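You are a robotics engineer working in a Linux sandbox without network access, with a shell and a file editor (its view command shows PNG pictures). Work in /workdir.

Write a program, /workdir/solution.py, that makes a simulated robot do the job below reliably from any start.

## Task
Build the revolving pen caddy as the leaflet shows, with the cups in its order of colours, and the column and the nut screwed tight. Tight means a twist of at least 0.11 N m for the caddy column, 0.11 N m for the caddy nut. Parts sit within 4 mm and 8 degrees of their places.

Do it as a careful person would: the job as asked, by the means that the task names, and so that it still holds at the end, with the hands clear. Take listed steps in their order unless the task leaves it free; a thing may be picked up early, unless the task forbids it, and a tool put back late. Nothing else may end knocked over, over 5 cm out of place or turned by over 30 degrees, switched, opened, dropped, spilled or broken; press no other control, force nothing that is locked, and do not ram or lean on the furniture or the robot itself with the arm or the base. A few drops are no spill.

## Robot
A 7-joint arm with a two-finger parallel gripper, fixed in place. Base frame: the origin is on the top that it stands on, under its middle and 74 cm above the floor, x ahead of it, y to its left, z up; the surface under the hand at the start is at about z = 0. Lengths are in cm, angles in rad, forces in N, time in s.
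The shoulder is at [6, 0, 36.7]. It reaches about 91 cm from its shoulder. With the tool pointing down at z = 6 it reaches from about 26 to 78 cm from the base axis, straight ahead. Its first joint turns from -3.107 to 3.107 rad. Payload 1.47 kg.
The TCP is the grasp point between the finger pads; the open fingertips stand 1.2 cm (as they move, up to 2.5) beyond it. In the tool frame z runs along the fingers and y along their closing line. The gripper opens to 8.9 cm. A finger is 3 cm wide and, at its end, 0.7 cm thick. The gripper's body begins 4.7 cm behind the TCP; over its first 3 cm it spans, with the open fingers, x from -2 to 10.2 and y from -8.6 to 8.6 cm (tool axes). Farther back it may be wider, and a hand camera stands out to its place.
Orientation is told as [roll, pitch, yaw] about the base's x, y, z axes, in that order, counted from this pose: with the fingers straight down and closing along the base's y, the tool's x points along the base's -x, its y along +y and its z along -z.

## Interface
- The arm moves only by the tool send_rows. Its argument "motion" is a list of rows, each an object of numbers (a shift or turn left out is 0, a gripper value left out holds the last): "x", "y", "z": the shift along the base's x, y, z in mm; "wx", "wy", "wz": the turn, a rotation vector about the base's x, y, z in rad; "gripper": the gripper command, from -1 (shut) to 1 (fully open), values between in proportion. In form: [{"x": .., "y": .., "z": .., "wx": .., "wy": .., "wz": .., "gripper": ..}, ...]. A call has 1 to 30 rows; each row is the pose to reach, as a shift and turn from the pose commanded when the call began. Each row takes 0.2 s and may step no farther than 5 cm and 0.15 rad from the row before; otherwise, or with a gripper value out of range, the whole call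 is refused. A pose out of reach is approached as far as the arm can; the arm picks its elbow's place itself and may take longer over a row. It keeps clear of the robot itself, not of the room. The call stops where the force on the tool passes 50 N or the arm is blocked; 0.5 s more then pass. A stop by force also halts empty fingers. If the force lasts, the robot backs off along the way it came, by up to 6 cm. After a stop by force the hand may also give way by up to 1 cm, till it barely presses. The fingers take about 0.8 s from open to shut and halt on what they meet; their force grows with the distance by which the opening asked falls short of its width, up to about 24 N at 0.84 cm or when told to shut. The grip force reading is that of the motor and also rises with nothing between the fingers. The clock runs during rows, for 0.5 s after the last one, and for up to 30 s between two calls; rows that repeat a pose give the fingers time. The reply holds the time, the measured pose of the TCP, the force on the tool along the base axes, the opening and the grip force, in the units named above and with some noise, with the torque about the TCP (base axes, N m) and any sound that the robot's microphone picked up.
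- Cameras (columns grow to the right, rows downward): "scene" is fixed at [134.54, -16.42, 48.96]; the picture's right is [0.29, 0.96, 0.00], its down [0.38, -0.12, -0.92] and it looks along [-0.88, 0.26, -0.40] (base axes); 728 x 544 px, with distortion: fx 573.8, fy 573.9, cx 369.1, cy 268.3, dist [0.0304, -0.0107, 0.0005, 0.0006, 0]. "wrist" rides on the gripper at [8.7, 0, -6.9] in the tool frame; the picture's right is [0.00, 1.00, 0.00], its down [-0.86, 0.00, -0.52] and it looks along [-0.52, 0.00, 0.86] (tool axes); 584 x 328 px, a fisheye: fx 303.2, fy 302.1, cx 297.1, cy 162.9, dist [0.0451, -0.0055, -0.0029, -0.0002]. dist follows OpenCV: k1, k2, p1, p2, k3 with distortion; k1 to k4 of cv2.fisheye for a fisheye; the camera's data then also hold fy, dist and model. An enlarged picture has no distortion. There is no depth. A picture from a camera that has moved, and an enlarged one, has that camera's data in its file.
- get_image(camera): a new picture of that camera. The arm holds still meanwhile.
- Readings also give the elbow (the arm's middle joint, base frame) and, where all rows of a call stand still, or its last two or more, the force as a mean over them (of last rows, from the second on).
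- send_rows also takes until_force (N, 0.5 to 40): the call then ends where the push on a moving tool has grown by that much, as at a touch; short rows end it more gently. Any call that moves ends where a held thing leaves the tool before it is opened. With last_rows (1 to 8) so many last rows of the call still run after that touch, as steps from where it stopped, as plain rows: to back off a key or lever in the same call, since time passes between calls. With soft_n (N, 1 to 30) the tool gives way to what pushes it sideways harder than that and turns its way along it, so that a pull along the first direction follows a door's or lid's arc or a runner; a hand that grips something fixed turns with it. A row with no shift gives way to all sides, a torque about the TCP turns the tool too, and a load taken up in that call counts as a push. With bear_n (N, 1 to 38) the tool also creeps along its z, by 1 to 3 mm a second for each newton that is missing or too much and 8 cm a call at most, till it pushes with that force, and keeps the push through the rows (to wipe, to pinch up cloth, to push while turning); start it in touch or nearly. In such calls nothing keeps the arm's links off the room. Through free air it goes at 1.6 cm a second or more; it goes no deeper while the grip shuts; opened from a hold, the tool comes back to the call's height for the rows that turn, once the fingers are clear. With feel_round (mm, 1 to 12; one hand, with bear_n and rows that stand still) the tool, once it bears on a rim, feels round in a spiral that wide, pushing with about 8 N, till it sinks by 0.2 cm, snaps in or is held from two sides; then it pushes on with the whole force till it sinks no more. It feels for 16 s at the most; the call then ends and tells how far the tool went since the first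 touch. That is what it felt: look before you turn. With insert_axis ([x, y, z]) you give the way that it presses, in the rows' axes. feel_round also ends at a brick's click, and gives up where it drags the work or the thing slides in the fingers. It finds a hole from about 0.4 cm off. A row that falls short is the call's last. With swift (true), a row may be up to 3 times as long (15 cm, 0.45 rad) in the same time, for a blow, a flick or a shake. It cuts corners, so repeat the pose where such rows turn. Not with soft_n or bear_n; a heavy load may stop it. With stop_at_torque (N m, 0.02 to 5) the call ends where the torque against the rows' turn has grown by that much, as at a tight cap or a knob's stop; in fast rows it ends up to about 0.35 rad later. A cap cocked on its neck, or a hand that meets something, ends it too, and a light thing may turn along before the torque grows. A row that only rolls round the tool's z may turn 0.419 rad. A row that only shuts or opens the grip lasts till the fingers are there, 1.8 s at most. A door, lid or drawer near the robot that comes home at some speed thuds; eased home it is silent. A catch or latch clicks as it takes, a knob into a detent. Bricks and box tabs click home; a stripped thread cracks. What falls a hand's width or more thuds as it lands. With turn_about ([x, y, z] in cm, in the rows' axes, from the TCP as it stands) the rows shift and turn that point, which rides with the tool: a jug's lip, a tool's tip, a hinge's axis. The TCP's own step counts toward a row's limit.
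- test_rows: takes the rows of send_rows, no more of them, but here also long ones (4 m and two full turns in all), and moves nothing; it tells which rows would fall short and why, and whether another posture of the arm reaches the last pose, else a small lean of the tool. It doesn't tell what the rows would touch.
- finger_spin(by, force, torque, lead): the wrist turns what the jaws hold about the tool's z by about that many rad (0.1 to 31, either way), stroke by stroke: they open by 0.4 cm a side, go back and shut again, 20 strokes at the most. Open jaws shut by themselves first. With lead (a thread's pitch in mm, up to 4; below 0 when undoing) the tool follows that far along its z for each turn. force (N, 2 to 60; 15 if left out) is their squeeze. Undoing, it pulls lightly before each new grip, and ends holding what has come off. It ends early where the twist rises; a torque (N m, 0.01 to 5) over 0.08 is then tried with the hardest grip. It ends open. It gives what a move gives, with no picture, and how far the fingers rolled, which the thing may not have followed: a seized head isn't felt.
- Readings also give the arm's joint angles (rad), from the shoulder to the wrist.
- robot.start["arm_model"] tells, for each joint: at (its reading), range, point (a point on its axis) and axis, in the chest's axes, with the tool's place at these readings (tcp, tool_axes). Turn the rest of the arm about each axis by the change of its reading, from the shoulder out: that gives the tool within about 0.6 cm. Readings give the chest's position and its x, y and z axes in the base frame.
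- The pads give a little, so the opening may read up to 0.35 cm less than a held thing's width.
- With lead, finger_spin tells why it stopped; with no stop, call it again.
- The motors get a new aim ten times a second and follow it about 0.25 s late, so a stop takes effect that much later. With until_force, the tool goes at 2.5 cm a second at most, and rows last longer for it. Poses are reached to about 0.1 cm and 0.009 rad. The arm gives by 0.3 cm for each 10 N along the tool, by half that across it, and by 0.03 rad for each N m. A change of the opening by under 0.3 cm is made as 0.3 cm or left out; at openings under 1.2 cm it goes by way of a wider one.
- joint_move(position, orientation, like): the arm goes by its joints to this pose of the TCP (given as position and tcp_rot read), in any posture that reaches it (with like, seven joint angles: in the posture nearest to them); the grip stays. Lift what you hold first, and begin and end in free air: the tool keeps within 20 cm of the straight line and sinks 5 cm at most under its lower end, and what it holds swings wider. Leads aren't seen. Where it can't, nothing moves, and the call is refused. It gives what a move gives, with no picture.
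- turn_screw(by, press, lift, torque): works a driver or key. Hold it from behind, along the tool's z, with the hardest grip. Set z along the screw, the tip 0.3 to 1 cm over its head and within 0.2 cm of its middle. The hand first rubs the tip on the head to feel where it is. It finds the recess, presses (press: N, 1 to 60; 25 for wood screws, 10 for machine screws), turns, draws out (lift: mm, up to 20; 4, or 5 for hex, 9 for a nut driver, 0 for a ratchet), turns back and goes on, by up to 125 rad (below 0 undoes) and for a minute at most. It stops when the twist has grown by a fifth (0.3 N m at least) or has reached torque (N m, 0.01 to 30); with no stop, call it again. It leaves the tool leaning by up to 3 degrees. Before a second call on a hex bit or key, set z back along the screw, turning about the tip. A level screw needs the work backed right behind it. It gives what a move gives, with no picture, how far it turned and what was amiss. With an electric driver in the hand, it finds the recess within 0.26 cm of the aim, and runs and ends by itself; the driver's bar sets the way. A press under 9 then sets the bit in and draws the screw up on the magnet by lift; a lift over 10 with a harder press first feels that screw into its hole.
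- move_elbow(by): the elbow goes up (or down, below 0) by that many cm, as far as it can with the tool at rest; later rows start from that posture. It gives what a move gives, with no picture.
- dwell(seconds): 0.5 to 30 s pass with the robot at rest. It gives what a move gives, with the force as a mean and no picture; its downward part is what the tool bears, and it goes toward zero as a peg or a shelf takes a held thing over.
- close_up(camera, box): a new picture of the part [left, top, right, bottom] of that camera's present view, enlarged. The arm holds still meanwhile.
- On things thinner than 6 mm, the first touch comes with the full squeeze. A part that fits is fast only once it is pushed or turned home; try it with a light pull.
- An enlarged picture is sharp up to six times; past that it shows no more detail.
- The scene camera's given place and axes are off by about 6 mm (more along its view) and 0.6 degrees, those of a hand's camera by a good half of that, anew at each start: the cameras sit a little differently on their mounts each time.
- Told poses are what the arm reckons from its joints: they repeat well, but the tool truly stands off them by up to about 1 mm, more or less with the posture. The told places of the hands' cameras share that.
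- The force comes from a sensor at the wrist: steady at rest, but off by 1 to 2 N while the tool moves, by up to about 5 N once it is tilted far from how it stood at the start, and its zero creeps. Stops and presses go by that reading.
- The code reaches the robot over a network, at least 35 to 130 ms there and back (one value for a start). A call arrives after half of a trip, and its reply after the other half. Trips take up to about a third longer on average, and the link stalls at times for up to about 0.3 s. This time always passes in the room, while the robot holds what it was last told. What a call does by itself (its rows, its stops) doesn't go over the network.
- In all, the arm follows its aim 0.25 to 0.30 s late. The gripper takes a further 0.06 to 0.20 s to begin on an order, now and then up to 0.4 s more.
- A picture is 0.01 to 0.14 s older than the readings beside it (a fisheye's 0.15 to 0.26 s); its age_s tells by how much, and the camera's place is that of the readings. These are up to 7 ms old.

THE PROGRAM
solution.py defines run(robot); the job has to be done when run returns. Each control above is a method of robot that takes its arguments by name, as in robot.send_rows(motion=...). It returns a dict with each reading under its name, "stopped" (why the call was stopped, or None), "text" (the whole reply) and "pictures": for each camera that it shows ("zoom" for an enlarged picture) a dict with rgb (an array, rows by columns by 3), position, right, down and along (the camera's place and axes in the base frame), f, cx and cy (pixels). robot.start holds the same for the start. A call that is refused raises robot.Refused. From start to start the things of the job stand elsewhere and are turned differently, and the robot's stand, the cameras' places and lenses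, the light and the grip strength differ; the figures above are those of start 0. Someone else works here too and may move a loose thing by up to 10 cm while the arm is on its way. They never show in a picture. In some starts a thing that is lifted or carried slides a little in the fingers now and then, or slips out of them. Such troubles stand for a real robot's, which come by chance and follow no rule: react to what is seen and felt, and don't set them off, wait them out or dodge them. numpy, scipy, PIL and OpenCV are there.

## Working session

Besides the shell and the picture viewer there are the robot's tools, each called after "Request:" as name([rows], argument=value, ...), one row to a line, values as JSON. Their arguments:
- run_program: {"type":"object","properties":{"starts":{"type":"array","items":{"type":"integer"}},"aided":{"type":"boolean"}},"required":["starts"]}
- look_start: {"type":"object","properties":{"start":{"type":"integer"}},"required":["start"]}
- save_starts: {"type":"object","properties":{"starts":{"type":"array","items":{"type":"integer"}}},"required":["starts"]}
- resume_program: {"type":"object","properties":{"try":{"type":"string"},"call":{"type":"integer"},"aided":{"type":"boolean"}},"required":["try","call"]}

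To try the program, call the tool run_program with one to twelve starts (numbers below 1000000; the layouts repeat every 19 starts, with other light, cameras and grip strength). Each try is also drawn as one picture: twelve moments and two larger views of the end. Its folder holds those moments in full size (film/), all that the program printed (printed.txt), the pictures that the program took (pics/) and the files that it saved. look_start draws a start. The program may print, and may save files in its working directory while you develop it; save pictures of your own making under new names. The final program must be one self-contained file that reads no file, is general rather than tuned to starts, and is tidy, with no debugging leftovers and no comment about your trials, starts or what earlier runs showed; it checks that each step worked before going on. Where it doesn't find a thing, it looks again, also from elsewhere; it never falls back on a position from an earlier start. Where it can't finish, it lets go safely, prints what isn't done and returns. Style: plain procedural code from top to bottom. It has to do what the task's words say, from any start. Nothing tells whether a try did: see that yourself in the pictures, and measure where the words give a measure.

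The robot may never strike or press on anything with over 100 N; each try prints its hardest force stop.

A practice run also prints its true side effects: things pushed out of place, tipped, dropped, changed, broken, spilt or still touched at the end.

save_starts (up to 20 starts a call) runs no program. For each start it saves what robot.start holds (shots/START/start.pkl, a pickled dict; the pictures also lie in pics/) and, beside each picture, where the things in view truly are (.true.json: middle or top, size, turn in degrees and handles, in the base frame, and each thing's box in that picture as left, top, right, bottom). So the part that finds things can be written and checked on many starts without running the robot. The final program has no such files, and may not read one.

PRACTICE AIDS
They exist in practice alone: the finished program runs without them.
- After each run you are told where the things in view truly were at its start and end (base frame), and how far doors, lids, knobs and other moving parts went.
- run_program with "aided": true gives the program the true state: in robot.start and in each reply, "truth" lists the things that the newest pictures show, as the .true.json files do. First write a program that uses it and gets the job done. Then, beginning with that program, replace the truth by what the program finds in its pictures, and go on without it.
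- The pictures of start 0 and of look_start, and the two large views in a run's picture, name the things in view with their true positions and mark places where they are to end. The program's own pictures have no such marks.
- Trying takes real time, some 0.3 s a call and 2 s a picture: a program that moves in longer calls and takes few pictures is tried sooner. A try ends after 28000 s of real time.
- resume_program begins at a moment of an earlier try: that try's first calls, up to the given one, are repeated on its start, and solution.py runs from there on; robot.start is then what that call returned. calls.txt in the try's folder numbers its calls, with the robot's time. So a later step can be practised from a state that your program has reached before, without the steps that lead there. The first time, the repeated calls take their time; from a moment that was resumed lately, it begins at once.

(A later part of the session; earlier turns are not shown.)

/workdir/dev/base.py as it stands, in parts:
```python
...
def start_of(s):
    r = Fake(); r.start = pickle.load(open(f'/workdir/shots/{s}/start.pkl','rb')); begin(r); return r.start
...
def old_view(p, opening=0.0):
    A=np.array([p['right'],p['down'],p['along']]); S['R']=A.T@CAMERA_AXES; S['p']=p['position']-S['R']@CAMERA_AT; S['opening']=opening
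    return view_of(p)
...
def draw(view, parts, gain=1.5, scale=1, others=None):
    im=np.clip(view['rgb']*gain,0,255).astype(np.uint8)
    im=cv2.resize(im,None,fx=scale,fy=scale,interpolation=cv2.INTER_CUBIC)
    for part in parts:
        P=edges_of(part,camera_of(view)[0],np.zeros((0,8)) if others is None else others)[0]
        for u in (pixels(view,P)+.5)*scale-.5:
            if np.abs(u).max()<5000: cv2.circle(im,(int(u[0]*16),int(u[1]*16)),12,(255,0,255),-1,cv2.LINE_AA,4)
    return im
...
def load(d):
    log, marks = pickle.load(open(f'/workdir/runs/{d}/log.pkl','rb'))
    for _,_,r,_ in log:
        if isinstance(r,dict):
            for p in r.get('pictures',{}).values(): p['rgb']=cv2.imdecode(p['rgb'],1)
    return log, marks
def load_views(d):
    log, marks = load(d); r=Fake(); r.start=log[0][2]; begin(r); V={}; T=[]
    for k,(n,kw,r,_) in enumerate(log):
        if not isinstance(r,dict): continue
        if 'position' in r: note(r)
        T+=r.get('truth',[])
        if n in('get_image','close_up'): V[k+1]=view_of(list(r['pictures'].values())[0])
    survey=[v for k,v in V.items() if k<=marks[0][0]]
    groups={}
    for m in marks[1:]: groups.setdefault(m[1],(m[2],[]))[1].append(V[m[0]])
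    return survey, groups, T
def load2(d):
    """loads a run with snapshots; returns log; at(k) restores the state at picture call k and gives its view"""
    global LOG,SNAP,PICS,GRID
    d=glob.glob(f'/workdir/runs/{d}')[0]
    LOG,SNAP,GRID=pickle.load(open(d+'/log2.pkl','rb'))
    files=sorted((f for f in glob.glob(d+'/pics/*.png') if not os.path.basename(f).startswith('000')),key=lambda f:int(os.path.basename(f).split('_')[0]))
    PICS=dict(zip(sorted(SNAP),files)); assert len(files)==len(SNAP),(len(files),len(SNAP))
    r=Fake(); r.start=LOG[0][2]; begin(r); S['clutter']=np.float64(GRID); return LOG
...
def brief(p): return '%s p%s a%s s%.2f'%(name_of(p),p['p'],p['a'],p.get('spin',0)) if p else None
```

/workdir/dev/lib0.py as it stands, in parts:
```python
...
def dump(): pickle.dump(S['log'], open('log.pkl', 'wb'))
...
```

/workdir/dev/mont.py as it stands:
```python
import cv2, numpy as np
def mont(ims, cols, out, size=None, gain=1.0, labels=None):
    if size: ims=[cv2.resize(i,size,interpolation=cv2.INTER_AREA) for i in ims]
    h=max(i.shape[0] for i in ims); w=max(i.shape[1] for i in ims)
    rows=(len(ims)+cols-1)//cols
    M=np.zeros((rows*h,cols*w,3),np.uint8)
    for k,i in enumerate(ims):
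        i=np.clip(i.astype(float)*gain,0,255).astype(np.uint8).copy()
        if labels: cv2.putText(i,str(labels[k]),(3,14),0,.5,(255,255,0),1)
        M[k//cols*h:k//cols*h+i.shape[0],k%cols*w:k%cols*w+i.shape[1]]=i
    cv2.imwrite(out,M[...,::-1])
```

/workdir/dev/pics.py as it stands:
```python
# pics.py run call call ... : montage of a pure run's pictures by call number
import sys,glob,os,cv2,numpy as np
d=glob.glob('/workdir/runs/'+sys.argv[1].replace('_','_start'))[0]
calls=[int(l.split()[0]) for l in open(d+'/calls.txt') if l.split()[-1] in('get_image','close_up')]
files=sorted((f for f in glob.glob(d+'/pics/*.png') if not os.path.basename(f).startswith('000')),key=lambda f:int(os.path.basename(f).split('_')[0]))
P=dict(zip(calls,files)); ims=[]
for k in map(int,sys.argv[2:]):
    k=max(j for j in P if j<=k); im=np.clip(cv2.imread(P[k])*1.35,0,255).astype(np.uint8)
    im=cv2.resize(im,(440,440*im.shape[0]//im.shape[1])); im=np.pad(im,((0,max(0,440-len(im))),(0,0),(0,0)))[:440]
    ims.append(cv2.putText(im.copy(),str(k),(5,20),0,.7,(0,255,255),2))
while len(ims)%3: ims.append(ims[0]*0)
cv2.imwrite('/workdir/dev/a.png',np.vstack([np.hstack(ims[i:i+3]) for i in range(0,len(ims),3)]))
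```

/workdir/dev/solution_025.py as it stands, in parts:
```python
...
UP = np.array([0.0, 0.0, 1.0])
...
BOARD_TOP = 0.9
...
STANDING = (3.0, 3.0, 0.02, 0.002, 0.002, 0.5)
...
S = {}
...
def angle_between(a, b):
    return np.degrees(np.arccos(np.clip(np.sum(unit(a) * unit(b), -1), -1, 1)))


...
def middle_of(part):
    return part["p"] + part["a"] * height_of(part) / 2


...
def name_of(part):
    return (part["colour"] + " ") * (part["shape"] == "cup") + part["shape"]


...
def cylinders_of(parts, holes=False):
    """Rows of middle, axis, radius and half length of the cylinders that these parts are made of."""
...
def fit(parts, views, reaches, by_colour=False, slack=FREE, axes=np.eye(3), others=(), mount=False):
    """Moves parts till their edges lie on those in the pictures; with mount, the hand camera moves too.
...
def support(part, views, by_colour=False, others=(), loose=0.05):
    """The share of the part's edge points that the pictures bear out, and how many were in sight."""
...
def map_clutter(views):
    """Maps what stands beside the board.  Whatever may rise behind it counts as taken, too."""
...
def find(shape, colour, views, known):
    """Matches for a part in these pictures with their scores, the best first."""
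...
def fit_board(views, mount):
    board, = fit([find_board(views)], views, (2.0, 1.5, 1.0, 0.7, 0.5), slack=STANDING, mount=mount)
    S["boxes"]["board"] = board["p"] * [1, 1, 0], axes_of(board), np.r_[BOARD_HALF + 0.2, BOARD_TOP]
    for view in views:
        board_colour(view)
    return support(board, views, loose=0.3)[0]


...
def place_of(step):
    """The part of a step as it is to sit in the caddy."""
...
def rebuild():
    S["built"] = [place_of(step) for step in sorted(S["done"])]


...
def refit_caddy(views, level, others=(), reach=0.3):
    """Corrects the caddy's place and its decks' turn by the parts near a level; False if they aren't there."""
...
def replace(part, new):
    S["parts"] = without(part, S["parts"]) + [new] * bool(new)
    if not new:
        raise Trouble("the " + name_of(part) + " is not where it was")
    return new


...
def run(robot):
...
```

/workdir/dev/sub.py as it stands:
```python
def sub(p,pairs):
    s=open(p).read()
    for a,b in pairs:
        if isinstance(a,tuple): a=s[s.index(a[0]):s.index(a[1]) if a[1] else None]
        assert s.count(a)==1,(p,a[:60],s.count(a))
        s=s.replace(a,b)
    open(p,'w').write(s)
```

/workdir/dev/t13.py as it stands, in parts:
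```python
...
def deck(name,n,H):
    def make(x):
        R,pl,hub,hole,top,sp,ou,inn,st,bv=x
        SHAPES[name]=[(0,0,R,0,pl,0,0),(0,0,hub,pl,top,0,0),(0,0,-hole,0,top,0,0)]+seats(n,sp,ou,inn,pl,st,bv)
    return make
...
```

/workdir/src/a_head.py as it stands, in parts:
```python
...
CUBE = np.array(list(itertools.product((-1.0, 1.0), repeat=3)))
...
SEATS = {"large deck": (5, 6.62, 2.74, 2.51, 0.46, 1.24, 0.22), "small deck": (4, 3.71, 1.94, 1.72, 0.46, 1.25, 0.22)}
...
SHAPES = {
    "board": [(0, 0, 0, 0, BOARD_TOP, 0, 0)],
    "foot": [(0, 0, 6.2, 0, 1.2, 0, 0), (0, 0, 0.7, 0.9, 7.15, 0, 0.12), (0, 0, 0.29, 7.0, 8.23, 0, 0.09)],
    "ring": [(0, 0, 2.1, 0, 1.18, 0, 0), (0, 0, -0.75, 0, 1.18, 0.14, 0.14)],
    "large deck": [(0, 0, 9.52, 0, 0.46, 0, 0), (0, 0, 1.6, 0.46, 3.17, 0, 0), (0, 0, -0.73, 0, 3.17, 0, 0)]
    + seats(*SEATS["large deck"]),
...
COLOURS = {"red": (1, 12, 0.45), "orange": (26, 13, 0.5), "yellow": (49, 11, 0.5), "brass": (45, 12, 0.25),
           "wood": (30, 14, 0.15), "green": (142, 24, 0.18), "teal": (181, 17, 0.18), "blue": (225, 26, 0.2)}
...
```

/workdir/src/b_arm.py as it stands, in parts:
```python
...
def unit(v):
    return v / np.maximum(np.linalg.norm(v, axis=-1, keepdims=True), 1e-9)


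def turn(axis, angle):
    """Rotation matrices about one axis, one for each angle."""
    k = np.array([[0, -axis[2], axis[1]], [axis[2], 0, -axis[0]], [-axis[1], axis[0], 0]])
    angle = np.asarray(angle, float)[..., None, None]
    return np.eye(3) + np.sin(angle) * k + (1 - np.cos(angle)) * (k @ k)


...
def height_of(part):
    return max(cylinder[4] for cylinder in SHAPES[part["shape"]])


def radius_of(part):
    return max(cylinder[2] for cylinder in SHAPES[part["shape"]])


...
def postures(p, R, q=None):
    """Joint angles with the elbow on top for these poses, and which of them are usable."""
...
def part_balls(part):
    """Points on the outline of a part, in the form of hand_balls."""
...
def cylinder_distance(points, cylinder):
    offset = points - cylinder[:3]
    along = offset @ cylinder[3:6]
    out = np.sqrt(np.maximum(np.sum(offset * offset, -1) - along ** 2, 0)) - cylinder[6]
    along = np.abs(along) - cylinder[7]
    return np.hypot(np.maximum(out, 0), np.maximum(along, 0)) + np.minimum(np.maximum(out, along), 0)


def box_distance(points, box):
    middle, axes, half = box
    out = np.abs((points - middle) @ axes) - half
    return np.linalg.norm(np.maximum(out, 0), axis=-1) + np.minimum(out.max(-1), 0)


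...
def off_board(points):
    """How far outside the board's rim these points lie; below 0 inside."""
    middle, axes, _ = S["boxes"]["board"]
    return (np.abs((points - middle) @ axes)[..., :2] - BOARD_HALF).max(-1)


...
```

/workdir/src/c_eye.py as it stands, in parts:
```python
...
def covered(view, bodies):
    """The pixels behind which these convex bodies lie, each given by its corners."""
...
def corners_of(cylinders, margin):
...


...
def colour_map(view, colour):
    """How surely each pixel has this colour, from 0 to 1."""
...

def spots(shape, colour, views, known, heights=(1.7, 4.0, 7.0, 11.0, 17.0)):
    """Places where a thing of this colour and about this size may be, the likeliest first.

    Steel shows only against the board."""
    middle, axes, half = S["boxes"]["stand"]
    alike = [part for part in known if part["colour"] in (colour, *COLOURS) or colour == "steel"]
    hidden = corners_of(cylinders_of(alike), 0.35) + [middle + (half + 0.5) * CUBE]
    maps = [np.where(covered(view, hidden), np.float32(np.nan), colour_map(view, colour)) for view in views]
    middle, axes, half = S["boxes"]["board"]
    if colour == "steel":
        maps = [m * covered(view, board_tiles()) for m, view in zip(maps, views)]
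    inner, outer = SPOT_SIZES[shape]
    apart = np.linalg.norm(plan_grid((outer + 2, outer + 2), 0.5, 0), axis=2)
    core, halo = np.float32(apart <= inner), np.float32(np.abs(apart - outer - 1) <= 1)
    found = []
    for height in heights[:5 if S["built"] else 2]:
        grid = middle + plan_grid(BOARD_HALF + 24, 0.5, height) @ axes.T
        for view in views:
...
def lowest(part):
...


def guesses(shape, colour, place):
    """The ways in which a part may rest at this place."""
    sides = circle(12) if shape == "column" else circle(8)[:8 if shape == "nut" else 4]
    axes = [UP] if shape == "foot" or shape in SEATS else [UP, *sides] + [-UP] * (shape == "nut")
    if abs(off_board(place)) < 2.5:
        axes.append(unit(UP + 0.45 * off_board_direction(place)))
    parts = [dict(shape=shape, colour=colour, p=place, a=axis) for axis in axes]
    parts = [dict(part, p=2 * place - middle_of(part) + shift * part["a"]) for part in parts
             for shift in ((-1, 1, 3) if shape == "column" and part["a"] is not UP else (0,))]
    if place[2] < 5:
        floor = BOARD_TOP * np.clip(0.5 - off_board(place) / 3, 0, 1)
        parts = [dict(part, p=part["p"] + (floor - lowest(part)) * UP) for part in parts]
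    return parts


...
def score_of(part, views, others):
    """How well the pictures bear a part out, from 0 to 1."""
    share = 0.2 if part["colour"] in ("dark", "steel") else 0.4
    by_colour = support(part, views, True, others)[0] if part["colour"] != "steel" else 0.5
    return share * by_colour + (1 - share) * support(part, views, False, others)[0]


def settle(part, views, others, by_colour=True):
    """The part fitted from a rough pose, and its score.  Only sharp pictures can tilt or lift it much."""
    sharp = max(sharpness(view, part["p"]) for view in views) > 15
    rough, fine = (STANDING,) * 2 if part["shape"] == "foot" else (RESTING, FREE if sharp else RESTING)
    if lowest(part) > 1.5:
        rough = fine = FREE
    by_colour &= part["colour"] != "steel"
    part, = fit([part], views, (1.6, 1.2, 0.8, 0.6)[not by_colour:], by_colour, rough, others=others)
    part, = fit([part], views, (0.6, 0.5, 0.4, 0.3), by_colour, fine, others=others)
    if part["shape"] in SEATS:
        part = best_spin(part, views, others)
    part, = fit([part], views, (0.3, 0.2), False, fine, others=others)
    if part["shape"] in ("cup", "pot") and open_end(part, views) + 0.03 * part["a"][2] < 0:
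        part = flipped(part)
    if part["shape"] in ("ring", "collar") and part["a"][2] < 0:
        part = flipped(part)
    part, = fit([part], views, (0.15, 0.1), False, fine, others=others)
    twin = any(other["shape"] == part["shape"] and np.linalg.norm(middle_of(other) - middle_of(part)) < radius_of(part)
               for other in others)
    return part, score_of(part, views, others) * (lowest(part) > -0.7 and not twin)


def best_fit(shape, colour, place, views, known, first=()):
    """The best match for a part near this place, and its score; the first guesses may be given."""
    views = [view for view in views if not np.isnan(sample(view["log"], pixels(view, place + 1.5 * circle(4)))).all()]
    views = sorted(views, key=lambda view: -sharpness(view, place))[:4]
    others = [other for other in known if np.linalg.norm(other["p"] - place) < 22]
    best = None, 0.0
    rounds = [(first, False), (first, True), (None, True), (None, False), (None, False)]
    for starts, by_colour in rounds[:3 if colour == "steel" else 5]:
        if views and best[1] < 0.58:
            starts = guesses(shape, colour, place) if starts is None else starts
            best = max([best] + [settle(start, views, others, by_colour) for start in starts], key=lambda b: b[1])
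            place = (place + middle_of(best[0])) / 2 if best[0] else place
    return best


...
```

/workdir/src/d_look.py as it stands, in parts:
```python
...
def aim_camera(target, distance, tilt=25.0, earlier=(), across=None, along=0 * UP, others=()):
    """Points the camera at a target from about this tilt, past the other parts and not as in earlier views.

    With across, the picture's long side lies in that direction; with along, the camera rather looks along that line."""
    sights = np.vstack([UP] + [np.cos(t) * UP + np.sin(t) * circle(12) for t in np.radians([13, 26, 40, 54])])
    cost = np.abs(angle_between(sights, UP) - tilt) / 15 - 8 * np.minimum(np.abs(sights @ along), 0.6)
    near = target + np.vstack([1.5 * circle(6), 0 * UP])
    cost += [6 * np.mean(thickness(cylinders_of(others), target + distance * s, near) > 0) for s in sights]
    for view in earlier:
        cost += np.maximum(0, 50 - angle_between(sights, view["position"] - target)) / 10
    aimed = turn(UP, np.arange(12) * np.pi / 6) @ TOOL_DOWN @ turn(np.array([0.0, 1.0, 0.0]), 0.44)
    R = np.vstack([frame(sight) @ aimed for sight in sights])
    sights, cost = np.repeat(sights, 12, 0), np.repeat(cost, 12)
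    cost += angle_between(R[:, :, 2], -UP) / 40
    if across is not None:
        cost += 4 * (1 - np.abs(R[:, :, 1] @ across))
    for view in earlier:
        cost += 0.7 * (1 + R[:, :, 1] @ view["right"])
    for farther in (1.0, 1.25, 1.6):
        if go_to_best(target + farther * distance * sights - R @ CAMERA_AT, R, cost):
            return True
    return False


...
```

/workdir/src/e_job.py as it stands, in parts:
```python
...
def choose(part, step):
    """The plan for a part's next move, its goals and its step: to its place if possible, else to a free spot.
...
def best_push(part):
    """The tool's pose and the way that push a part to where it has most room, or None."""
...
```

View /workdir/dev/a.png

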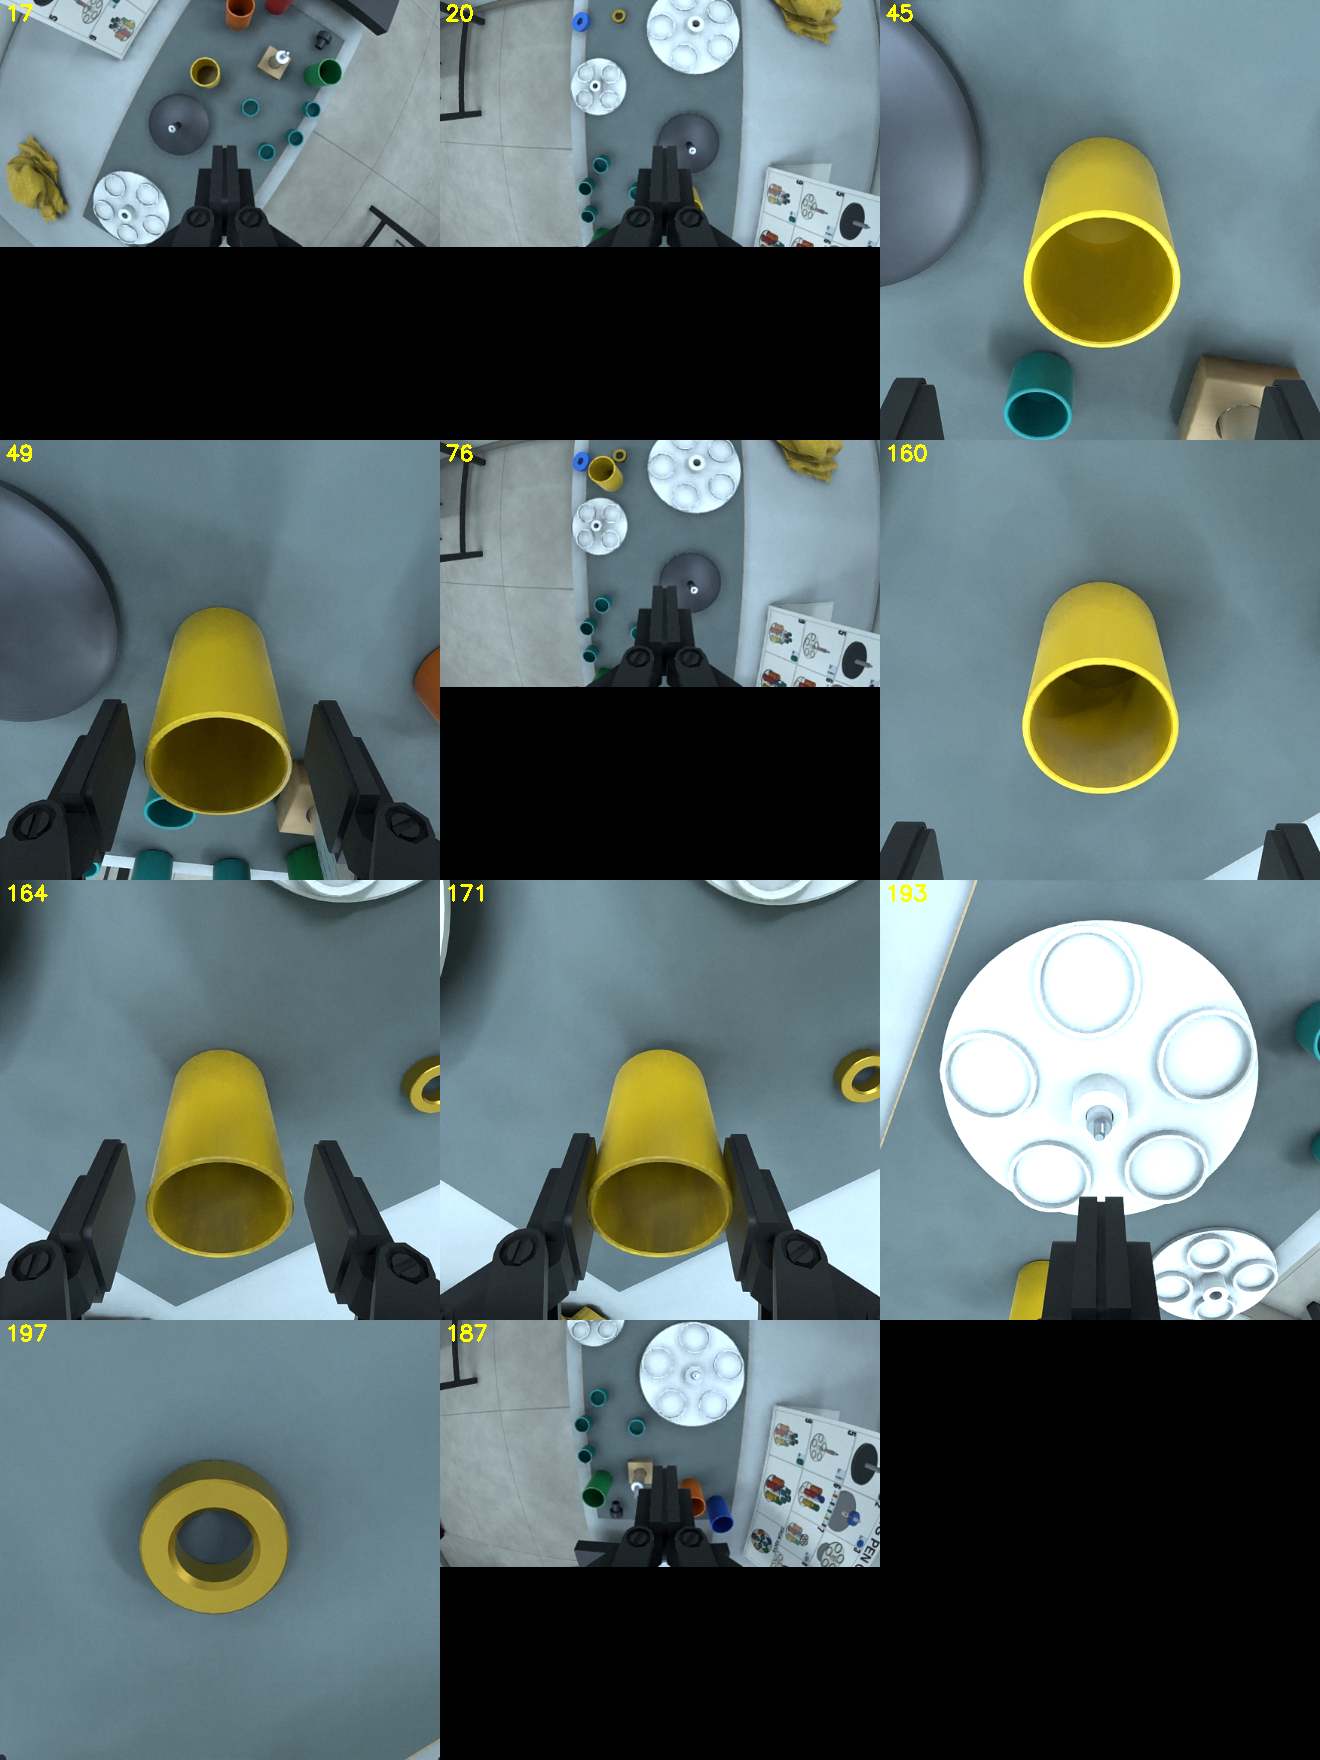

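```bash
cd /workdir
cat > dev/pure.py <<'EOF'
exec(open('/workdir/dev/base.py').read())
def load_pure(run, start=0):
    global PP
    d='/workdir/runs/'+run.replace('_','_start')
    calls=[(int(l.split()[0]),l.split()[-1]) for l in open(d+'/calls.txt') if l.split()[-1] in('get_image','close_up')]
    files=sorted((f for f in glob.glob(d+'/pics/*.png') if not os.path.basename(f).startswith('000')),key=lambda f:int(os.path.basename(f).split('_')[0]))
    PP={k:f for (k,_),f in zip(calls,files)}
    start_of(start)
    first=[k for k,n in calls[:7]]
    views=[pv(k) for k in first]
    fit_board(views[:3],False); fit_board(views,True)
    foot=find('foot','dark',views,[])[0][0]
    close=[pv(k) for k,n in calls[7:11]]
    foot,=fit([foot],close,(0.8,0.6,0.4,0.3,0.2,0.12,0.1),slack=STANDING,mount=True)
    S['base'],S['done']=np.r_[foot['p'][:2],BOARD_TOP],{0}; rebuild(); map_clutter(views)
    return views
def pv(k,opening=0.0):
    f=PP[k]; p=json.load(open(f[:-4]+'.json')); p={a:(np.array(b) if isinstance(b,list) else b) for a,b in p.items()}
    p['rgb']=cv2.imread(f)[...,::-1].copy(); return old_view(p,opening)
EOF
cat > dev/u1.py <<'EOF'
exec(open('/workdir/dev/pure.py').read())
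load_pure('025_136',136%19); print(S['base'],S['mount'])
S['done']=set(range(16)); 
V=[pv(k,4.0) for k in (575,578,581)]
best=[]
for a in np.arange(5)*2*np.pi/5:
    S['spins']={'large deck':a,'small deck':0.0}; rebuild(); ok=refit_caddy(V,0.0,reach=.6); ok=refit_caddy(V,0.0)
    best.append((sum(support(place_of(s),V,True,[place_of(o) for o in S['done']-{s}])[0] for s in range(5,10)),dict(S['spins']),S['base']))
_,S['spins'],S['base']=max(best,key=lambda b:b[0]); rebuild(); print(S['spins'],S['base'])
for step in (5,6,7,8,9,12,13,14,15):
    part, others = place_of(step), [place_of(other) for other in S["done"] - {step}]
    found, = fit([part], V, (0.3, 0.2, 0.12, 0.1), slack=(0.5, 0.5, 0.08, 0.03, 0.03, 0.1), others=others)
    print(name_of(part),found['p']-part['p'],middle_of(found)-middle_of(part),'%.1f'%angle_between(found['a'],UP),support(found,V,others=others),support(part,V,others=others))
B=[pv(k) for k in (585,588,591,594)]
S['done'].remove(7); rebuild(); print('due',support(place_of(7),B,True,S['built']))
mont([draw(v,[place_of(7)],1.2) for v in V],3,'/workdir/dev/a.png') if 0 else cv2.imwrite('/workdir/dev/a.png',np.hstack([draw(v,[place_of(7)],1.2,others=cylinders_of(S['built'],True)) for v in V])[...,::-1])
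EOF
python dev/u1.py
```

```text
[36.33 10.05  0.9 ] [-0.15  0.02  0.43  0.    0.   -0.  ]
{'large deck': np.float64(0.3325634481109698), 'small deck': np.float64(-0.4071794351452021)} [36.38  9.99  0.9 ]
blue cup [-0.03  0.15  0.04] [-0.03  0.18  0.04] 0.5 (np.float64(0.7294973707515919), 159) (np.float64(0.3820283441544469), 168)
green cup [0.23 0.07 0.09] [0.11 0.13 0.08] 1.8 (np.float64(0.6278966415959903), 141) (np.float64(0.39064130933292623), 150)
yellow cup [ 0.12 -0.03 -0.04] [ 0.12 -0.04 -0.04] 0.1 (np.float64(0.8154371248311542), 212) (np.float64(0.5838553550280076), 223)
red cup [-0.17 -0.17 -0.03] [-0.13 -0.18 -0.03] 0.5 (np.float64(0.7095881966815379), 222) (np.float64(0.4541164775248129), 233)
orange cup [-0.15  0.19 -0.13] [-0.09  0.07 -0.14] 2.0 (np.float64(0.5090710007357385), 173) (np.float64(0.39650471142768384), 191)
pot [-0.01 -0.13  0.06] [-0.   -0.15  0.06] 0.9 (np.float64(0.7345692981637841), 198) (np.float64(0.4416166398351816), 205)
pot [-0.08  0.02  0.05] [-0.12  0.07  0.05] 2.3 (np.float64(0.7004009618319238), 220) (np.float64(0.468121494163997), 220)
pot [0.15 0.05 0.04] [0.14 0.08 0.04] 1.4 (np.float64(0.7048570827944489), 227) (np.float64(0.43737847218417053), 230)
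pot [ 0.15 -0.05  0.04] [ 0.08 -0.03  0.03] 3.0 (np.float64(0.5008828355578244), 200) (np.float64(0.43841618272944444), 207)
due (np.float64(0.3575781417583167), 53)
```

```bash
cd /workdir; awk '$1>=447 && ($4=="get_image"||$4=="close_up"){printf "%s%s ",$1,($4=="get_image"?"g":"z")}' runs/025_start132/calls.txt | cut -c1-900; cat > dev/u2.py <<'EOF'
exec(open('/workdir/dev/pure.py').read())
load_pure('025_132',132%19); print(S['base'],S['mount'])
S['done']=set(range(11)); S['base']=np.array([26.5,10.0,.9])
V=[pv(k) for k in (454,457,460,463)]
best=[]
for a in np.arange(5)*2*np.pi/5:
    S['spins']={'large deck':a,'small deck':0.0}; rebuild(); ok=refit_caddy(V,0.0,reach=.6); ok=refit_caddy(V,0.0)
    best.append((sum(support(place_of(s),V,True,[place_of(o) for o in S['done']-{s}])[0] for s in range(5,10)),dict(S['spins']),S['base']))
_,S['spins'],S['base']=max(best,key=lambda b:b[0]); rebuild(); print(S['spins'],S['base'])
for _ in range(4):
    f=find('pot','teal',V,S['parts']+S['built']); S['parts'].append(f[0][0]); print(brief(f[0][0]),f[0][1])
pickle.dump({k:v for k,v in S.items() if k!='robot'},open('/workdir/dev/s132.pkl','wb'))
known=S['parts']+S['built']
print(spots('nut','dark',V,known)[:6])
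for p,s in find('nut','dark',V,known): print(brief(p),s)
print(best_fit('nut','dark',np.array([23.6,9.8,17.]),V,known)[1], brief(best_fit('nut','dark',np.array([23.6,9.8,17.]),V,known)[0]))
EOF
python dev/u2.py
```

```text
454g 457g 460g 463g 467z 470z 473z 478z 481z 484z 487z 490z 496z 501g 504g 507g 510g 513z 516z 519z 524z 527z 530z 534z 537z 541z 544g 547g 551g 554g 557z 560z 566z 570z 573z 576z 579z 582z 585z 588z 592g 595g 598g 601g 604z 607z 611z 615g 618g 621g 624g 628z 631z 636z 641z 645z 648z 651z 654z 657z 660g 663g 666g 669g 672z 675z 679z 684z 687z 690z 693z 696z 701z 706g 709g 713g 716g 720z 726z 730z 735z 738z 741z 744z 747z 750z 753z 757g 760g 763g 766g 769z 775z 781z 785z 788z 791z 794z 797z 802z 807g 810g 813g 816g 819z 822z 825z 830z 833z 836z 839z 843z 846z 849g 852g 855g 859g 863z 866z 869z 875z 882z 886z 891z 894z 897z 900z 904g 907g 910g 913g 916z 919z 922z 925z 931z 935z 938z 945z 948z 951g 954g 957g 960g 964z 967z 970z 975z 978z 981z 984z 987z 990z 993g 996g 999g 1003g 1009z 1015z 1021z 1026z 1029z 1032z 1036z 1039z 1042z 1046z 1050g 1053g 1056g 1059g 1063z 1066z 1069z 1072z 1075z 
[26.45 10.    0.9 ] [-0.06  0.26  0.57  0.   -0.    0.  ]
{'large deck': np.float64(0.5292138806392611), 'small deck': np.float64(-0.3557072104375268)} [26.35 10.13  0.9 ]
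pot p[38.01 36.91  0.9 ] a[-0.01 -0.07  1.  ] s-0.00 0.643188152154198
pot p[45.87 21.5   0.98] a[-0.13 -0.01  0.99] s0.04 0.6291180019435094
pot p[38.38 15.39  0.9 ] a[-0.03 -0.12  0.99] s0.26 0.5856790018352176
pot p[18.85 28.99  0.81] a[ 0.11 -0.01  0.99] s0.39 0.6513664524018159
[array([18.83,  4.14, 11.  ]), array([16.83,  3.65,  7.  ]), array([36.8, 12.2,  1.7]), array([14.83,  2.15,  1.7 ]), array([ 71.88, -16.72,  10.92]), array([14.81,  9.15,  1.71])]
nut p[35.83 14.32  2.58] a[ 0.49 -0.87  0.02] s-0.27 0.36524516729185147
nut p[20.31  3.68 12.61] a[-0.4 -0.2 -0.9] s0.91 0.2995835862984555
nut p[21.16  2.96 12.17] a[-0.85  0.51 -0.15] s0.25 0.2790896693702697
nut p[15.18  2.22  4.08] a[-0.1  -0.06 -0.99] s0.94 0.20737908396631283
0.5589768323902358 nut p[22.84 11.47 15.13] a[-0.15  0.15  0.98] s0.00
```

```bash
cd /workdir; cat dev/sub.py; cp -r src dev/src_025; cat > /tmp/e1.py <<'EOF'
import sys; sys.path.insert(0,'/workdir/dev')
from sub import sub
sub('/workdir/src/c_eye.py',[
('''def spots(shape, colour, views, known, heights=(1.7, 4.0, 7.0, 11.0, 17.0)):
''','''def accounted_for(view, colour, known):
    """The pixels that show the robot's stand, or a known part that may be mistaken for this colour."""
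    middle, _, half = S["boxes"]["stand"]
    mask = covered(view, [middle + (half + 0.5) * CUBE])
    pieces = [(cylinder, part["colour"] in (colour, *COLOURS) or colour == "steel")
              for part in known for cylinder in cylinders_of([part])]
    pieces.sort(key=lambda piece: piece[0][2] + piece[0][7])
    for alike, layer in itertools.groupby(pieces, key=lambda piece: piece[1]):
        mask[covered(view, corners_of([cylinder for cylinder, _ in layer], 0.35 if alike else -0.2))] = alike
    return mask


def spots(shape, colour, views, known, heights=(1.7, 4.0, 7.0, 11.0, 17.0)):
'''),
('''    middle, axes, half = S["boxes"]["stand"]
    alike = [part for part in known if part["colour"] in (colour, *COLOURS) or colour == "steel"]
    hidden = corners_of(cylinders_of(alike), 0.35) + [middle + (half + 0.5) * CUBE]
    maps = [np.where(covered(view, hidden), np.float32(np.nan), colour_map(view, colour)) for view in views]
    middle, axes, half = S["boxes"]["board"]
''','''    maps = [np.where(accounted_for(view, colour, known), np.float32(np.nan), colour_map(view, colour)) for view in views]
    middle, axes, _ = S["boxes"]["board"]
'''),
('''def guesses(shape, colour, place):
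    """The ways in which a part may rest at this place."""
''','''def plate_under(place, known):
    """The level of the highest deck or foot that lies under a place, or 0."""
    tops = [part["p"][2] + SHAPES[part["shape"]][0][4] for part in known
            if part["shape"] in (*SEATS, "foot") and np.linalg.norm((place - part["p"])[:2]) < radius_of(part) - 0.5]
    return max((top for top in tops if top < place[2]), default=0.0)


def guesses(shape, colour, place, known):
    """The ways in which a part may rest at this place."""
'''),
('''    if place[2] < 5:
        floor = BOARD_TOP * np.clip(0.5 - off_board(place) / 3, 0, 1)
''','''    floor = max(BOARD_TOP * np.clip(0.5 - off_board(place) / 3, 0, 1), plate_under(place, known))
    if place[2] < floor + 4.5:
'''),
('''    return part, score_of(part, views, others) * (lowest(part) > -0.7 and not twin)
''','''    sunk = lowest(part) < plate_under(middle_of(part), others) - 0.7
    return part, score_of(part, views, others) * (not twin and not sunk)
'''),
('guesses(shape, colour, place) if','guesses(shape, colour, place, others) if'),
])
EOF
python /tmp/e1.py; cat > dev/u3.py <<'EOF'
exec(open('/workdir/dev/pure.py').read())
load_pure('025_132',132%19); S.update(pickle.load(open('/workdir/dev/s132.pkl','rb')))
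ims=[]
for ks in [(454,457,460,463),(501,504,507,510),(544,547,551,554),(592,595,598,601),(615,618,621,624),(660,663,666,669),(706,709,713,716)]:
    V=[pv(k) for k in ks]; known=S['parts']+S['built']; t=time.time()
    print(ks,spots('nut','dark',V,known)[:3])
    F=find('nut','dark',V,known)
    for p,s in F[:2]: print('   ',brief(p),'%.2f'%s)
    print(time.time()-t)
EOF
python dev/u3.py
```

```text
def sub(p,pairs):
    s=open(p).read()
    for a,b in pairs:
        if isinstance(a,tuple): a=s[s.index(a[0]):s.index(a[1]) if a[1] else None]
        assert s.count(a)==1,(p,a[:60],s.count(a))
        s=s.replace(a,b)
    open(p,'w').write(s)
(454, 457, 460, 463) [array([22.82, 11.64, 17.01]), array([18.83,  4.14, 11.  ]), array([36.8, 12.2,  1.7])]
    nut p[23.42 11.15 20.01] a[-0.41  0.25 -0.88] s-2.94 0.50
    nut p[36.61 13.11  0.86] a[-0.02  0.    1.  ] s-0.10 0.37
8.002307653427124
(501, 504, 507, 510) [array([22.82, 11.64, 17.01]), array([36.8, 12.2,  4. ]), array([ 8.78, 19.63,  1.73])]
    nut p[23.63 11.85 19.28] a[-0.21 -0.09 -0.97] s0.84 0.41
    nut p[37.02 12.57  0.96] a[ 0.07 -0.02  1.  ] s-0.12 0.33
11.012114524841309
(544, 547, 551, 554) [array([24.83,  0.67,  1.69]), array([36.75, 33.7 ,  1.74]), array([33.26, 29.2 ,  1.73])]
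    nut p[23.89 -0.12  2.35] a[-0.08  1.    0.01] s0.87 0.41
    nut p[31.04  0.06  2.21] a[-0.24  0.97  0.08] s-0.55 0.39
11.334455251693726
(592, 595, 598, 601) [array([22.82, 11.64, 17.01]), array([ 71.87, -10.22,  10.93]), array([14.83, -0.35,  1.69])]
    nut p[23.36 10.9  19.76] a[-0.39  0.31 -0.87] s1.56 0.50
    nut p[20.83 -1.97 13.24] a[-0.39  0.79 -0.47] s0.56 0.24
10.107834577560425
(615, 618, 621, 624) [array([22.82, 11.64, 17.01]), array([18.83,  3.64, 11.  ]), array([36.8, 12.2,  1.7])]
    nut p[22.86 11.7  20.01] a[ 0.04 -0.11 -0.99] s-2.38 0.47
    nut p[33.91 11.86  2.48] a[0.97 0.23 0.01] s-0.55 0.40
11.21401834487915
(660, 663, 666, 669) [array([22.82, 11.64, 17.01]), array([36.8, 12.2,  4. ]), array([ 9.28, 19.64,  1.73])]
    nut p[23.62 11.87 19.41] a[-0.27 -0.07 -0.96] s0.46 0.41
    nut p[37.32 12.2   0.88] a[0.06 0.03 1.  ] s-0.03 0.32
9.758521318435669
(706, 709, 713, 716) [array([36.75, 33.7 ,  1.74]), array([24.33,  0.67,  1.69]), array([37.3 , 12.21,  1.7 ])]
    nut p[24.03  5.01  2.58] a[-0.41 -0.91 -0.09] s1.15 0.62
    nut p[36.19 32.37  2.26] a[0.18 0.98 0.06] s-0.18 0.29
4.463287115097046
```

```bash
cd /workdir; python dev/pics.py 025_132 544 547 551 706 709 713 720 726 730 513 516 519
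```

```text
(no output)
```

View /workdir/dev/a.png

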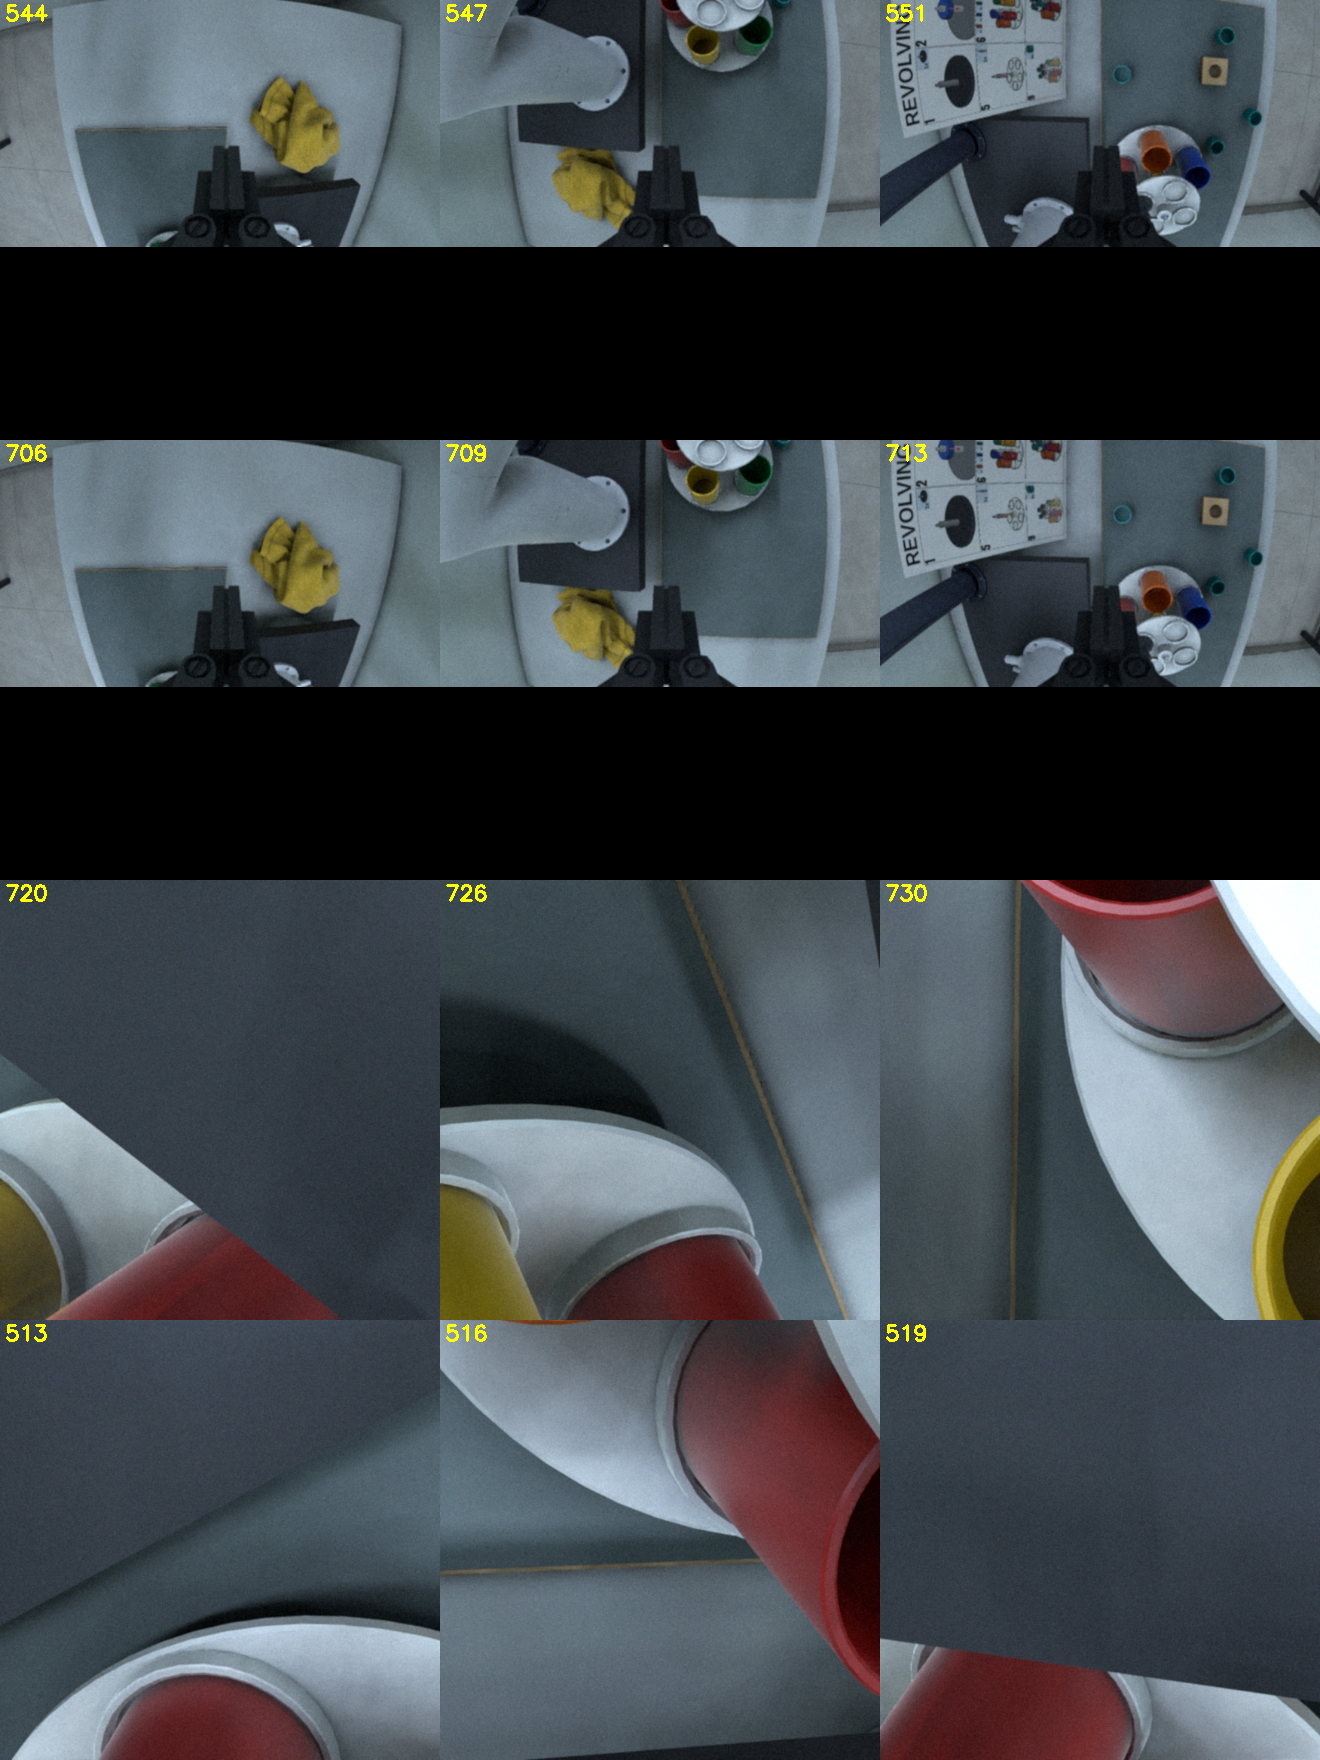

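```bash
cd /workdir; cat > /tmp/e2.py <<'EOF'
import sys; sys.path.insert(0,'/workdir/dev')
from sub import sub
sub('/workdir/src/c_eye.py',[
('''    """How well the pictures bear a part out, from 0 to 1."""
''','''    """How well the pictures bear a part out, from 0 to 1; a mere glimpse counts for less."""
'''),
('''    return share * by_colour + (1 - share) * support(part, views, False, others)[0]
''','''    by_edges, count = support(part, views, False, others)
    return (share * by_colour + (1 - share) * by_edges) * min(1.0, count / 50)
'''),
])
sub('/workdir/src/d_look.py',[
('''    for view in earlier:
        cost += np.maximum(0, 50''','''    lines = target + sights[:, None] * np.arange(3, 15)[:, None]
    cost += 6 * (box_distance(lines, S["boxes"]["stand"]).min(1) < 0.5)
    for view in earlier:
        cost += np.maximum(0, 50'''),
])
EOF
python /tmp/e2.py; cat > dev/u4.py <<'EOF'
exec(open('/workdir/dev/pure.py').read())
load_pure('025_132',132%19); S.update(pickle.load(open('/workdir/dev/s132.pkl','rb'))); S['unmapped']=-10; S['lean back']=-0.95
V=[pv(k) for k in (454,457,460,463)]
S['q']=postures(S['p'],S['R'])[0][0]
P0=list(S['parts']); deck=place_of(10); seat=place_of(12)['p']
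def rest(part):
    cyl=cylinders_of(S['built'],True)
    for dz in np.arange(6,-8,-.05):
        pts=part_balls(dict(part,p=part['p']+dz*UP))[:,:3]
        ins=sum(np.sign(c[6])*(cylinder_distance(pts,np.r_[c[:6],abs(c[6]),c[7]])<0) for c in cyl)
        if ins.max()>0 or pts[:,2].min()<.9: break
    return dict(part,p=part['p']+(dz+.05)*UP)
rng=np.random.default_rng(int(sys.argv[1]))
def case(name,shape,mid,a):
    part=dict(shape=shape,colour='dark',a=unit(np.array(a,float)),p=0*UP); part['p']=mid-part['a']*height_of(part)/2
    part=rest(part); S['parts']=P0+[part]; t=time.time()
    try:
        (p,R,q),goals,step=choose(part,11); r='tool tilt %.0f goal tilt %.0f step %s'%(angle_between(R[:,2],-UP),angle_between(goals[0]['a'],UP),step)
    except NoGrip: r='NO GRIP push=%s'%bool(best_push(part))
    print(name,middle_of(part),part['a'],r,'%.0fs'%(time.time()-t))
case('real','nut',np.array([22.7,11.6,17.8]),[-.4,.27,-.88])
for k in (12,13,14,15): case('down in seat','nut',place_of(k)['p']+2*UP,[0,0,-1])
case('up in seat','nut',seat+2*UP,[0,0,1])
for i in range(8):
    b=rng.uniform(0,7); case('lying','nut',deck['p']+turn(UP,rng.uniform(0,7))@[3.7,0,2.5],[np.cos(b),np.sin(b),rng.uniform(-.1,.4)])
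EOF
python dev/u4.py 0
```

```text
real [22.7  11.6  18.45] [-0.4   0.27 -0.88] tool tilt 31 goal tilt 90 step None 6s
down in seat [29.83  8.83 17.83] [ 0.  0. -1.] NO GRIP push=False 7s
down in seat [25.06  6.65 17.83] [ 0.  0. -1.] NO GRIP push=False 7s
down in seat [22.87 11.42 17.83] [ 0.  0. -1.] NO GRIP push=False 6s
down in seat [27.64 13.6  17.83] [ 0.  0. -1.] NO GRIP push=False 7s
up in seat [29.83  8.83 17.83] [0. 0. 1.] tool tilt 0 goal tilt 0 step 11 0s
lying [25.2  13.64 17.62] [-0.25 -0.96 -0.08] tool tilt 7 goal tilt 90 step None 10s
lying [29.43  8.07 17.47] [0.94 0.11 0.34] tool tilt 37 goal tilt 0 step None 9s
lying [27.77  6.71 18.07] [-0.44 -0.88  0.17] tool tilt 41 goal tilt 0 step None 8s
lying [29.46  8.12 17.87] [ 0.96  0.26 -0.1 ] tool tilt 51 goal tilt 0 step None 5s
lying [29.95 10.99 18.22] [ 0.93 -0.27  0.26] tool tilt 32 goal tilt 0 step None 9s
lying [29.94  9.24 17.47] [0.33 0.93 0.17] tool tilt 36 goal tilt 0 step None 7s
lying [22.71 10.8  18.27] [-0.5   0.86 -0.09] tool tilt 50 goal tilt 0 step None 5s
lying [26.28  6.43 18.22] [0.63 0.75 0.22] tool tilt 43 goal tilt 0 step None 7s
```

```bash
cd /workdir; cat > dev/slid.py <<'EOF'
import glob,re,numpy as np
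rows=[]
for f in sorted(glob.glob('/workdir/runs/01[46]_*/events.txt')+glob.glob('/workdir/runs/02[34]_*/events.txt')):
    g=None
    for l in open(f):
        v=lambda s:np.array(s.split(),float)
        m=re.search(r'grip (.*) step (\S+) .*held \[(.*?)\] \[(.*?)\]',l)
        if m: g=(m[1],m[2],v(m[3]),v(m[4]))
        m=re.search(r'measure_held \[(.*?)\] \[(.*?)\] (\S+)',l)
        if m and g:
            d=v(m[1])-g[2]; a=np.degrees(np.arccos(min(1,v(m[2])@g[3]/np.linalg.norm(v(m[2]))/np.linalg.norm(g[3]))))
            if abs(d[2])>.45 or a>9: print(f[14:26],l.split()[0],g[0],g[1],d.round(2),'%.0f'%a,m[3])
            rows.append(d); g=None
print(len(rows))
EOF
python dev/slid.py; grep -B4 -A3 "something is in the way of the .* cup" runs/01[46]_*/events.txt runs/02[34]_*/events.txt | cut -c6-200
```

```text
014_start89/ 582 pot None [-0.19  0.03 -0.47] 3 0.90
014_start90/ 302 orange cup 9 [-0.07 -0.01  0.71] 2 0.57
016_start77/ 105 large deck 2 [ 0.12 -0.06  0.47] 0 0.50
016_start80/ 228 green cup 6 [-0.02 -0.1   0.54] 1 0.87
016_start80/ 251 yellow cup 7 [-0.1  -0.01  0.61] 1 0.85
016_start93/ 332 yellow cup 7 [ 0.03 -0.09  0.63] 2 0.62
016_start94/ 260 red cup None [-0.07 -0.02 -0.79] 5 0.52
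023_start108 247 green cup 6 [0.02 0.03 0.57] 2 0.64
023_start219 390 nut None [ 0.78 -0.03 -0.67] 3 0.57
024_start117 143 large deck 2 [-0.05 -0.06  0.49] 0 0.56
024_start117 222 nut None [-0.13  0.06  0.8 ] 7 0.73
024_start117 364 red cup 8 [-0.    0.01  0.5 ] 1 0.86
024_start123 238 column 4 [1.31 0.07 0.75] 19 0.50
024_start123 437 nut 11 [-0.05 -0.06  0.45] 0 0.79
801
014_start78/events.txt- 333 TROUBLE there is no way to grip the column
014_start78/events.txt- 337 measure blue cup p[19.56 39.04  0.88] t0 moved [-0.23 -0.21 -0.01]
014_start78/events.txt- 341 is_between_fingers True 0.90 119 [ 0.01 -0.01 -0.05]
014_start78/events.txt- 343 grip blue cup step None w 4.76 tilt 0.53 held [0.07 0.   7.99] [-0.01 -0.   -1.  ]
014_start78/events.txt: 348 TROUBLE something is in the way of the blue cup
014_start78/events.txt- 354 measure_held [-0.78 -0.06  8.11] [ 0.08  0.01 -1.  ] 0.72
014_start78/events.txt- 356 lower blue cup -0.09 True
014_start78/events.txt- 359 Traceback (most recent call last):
```

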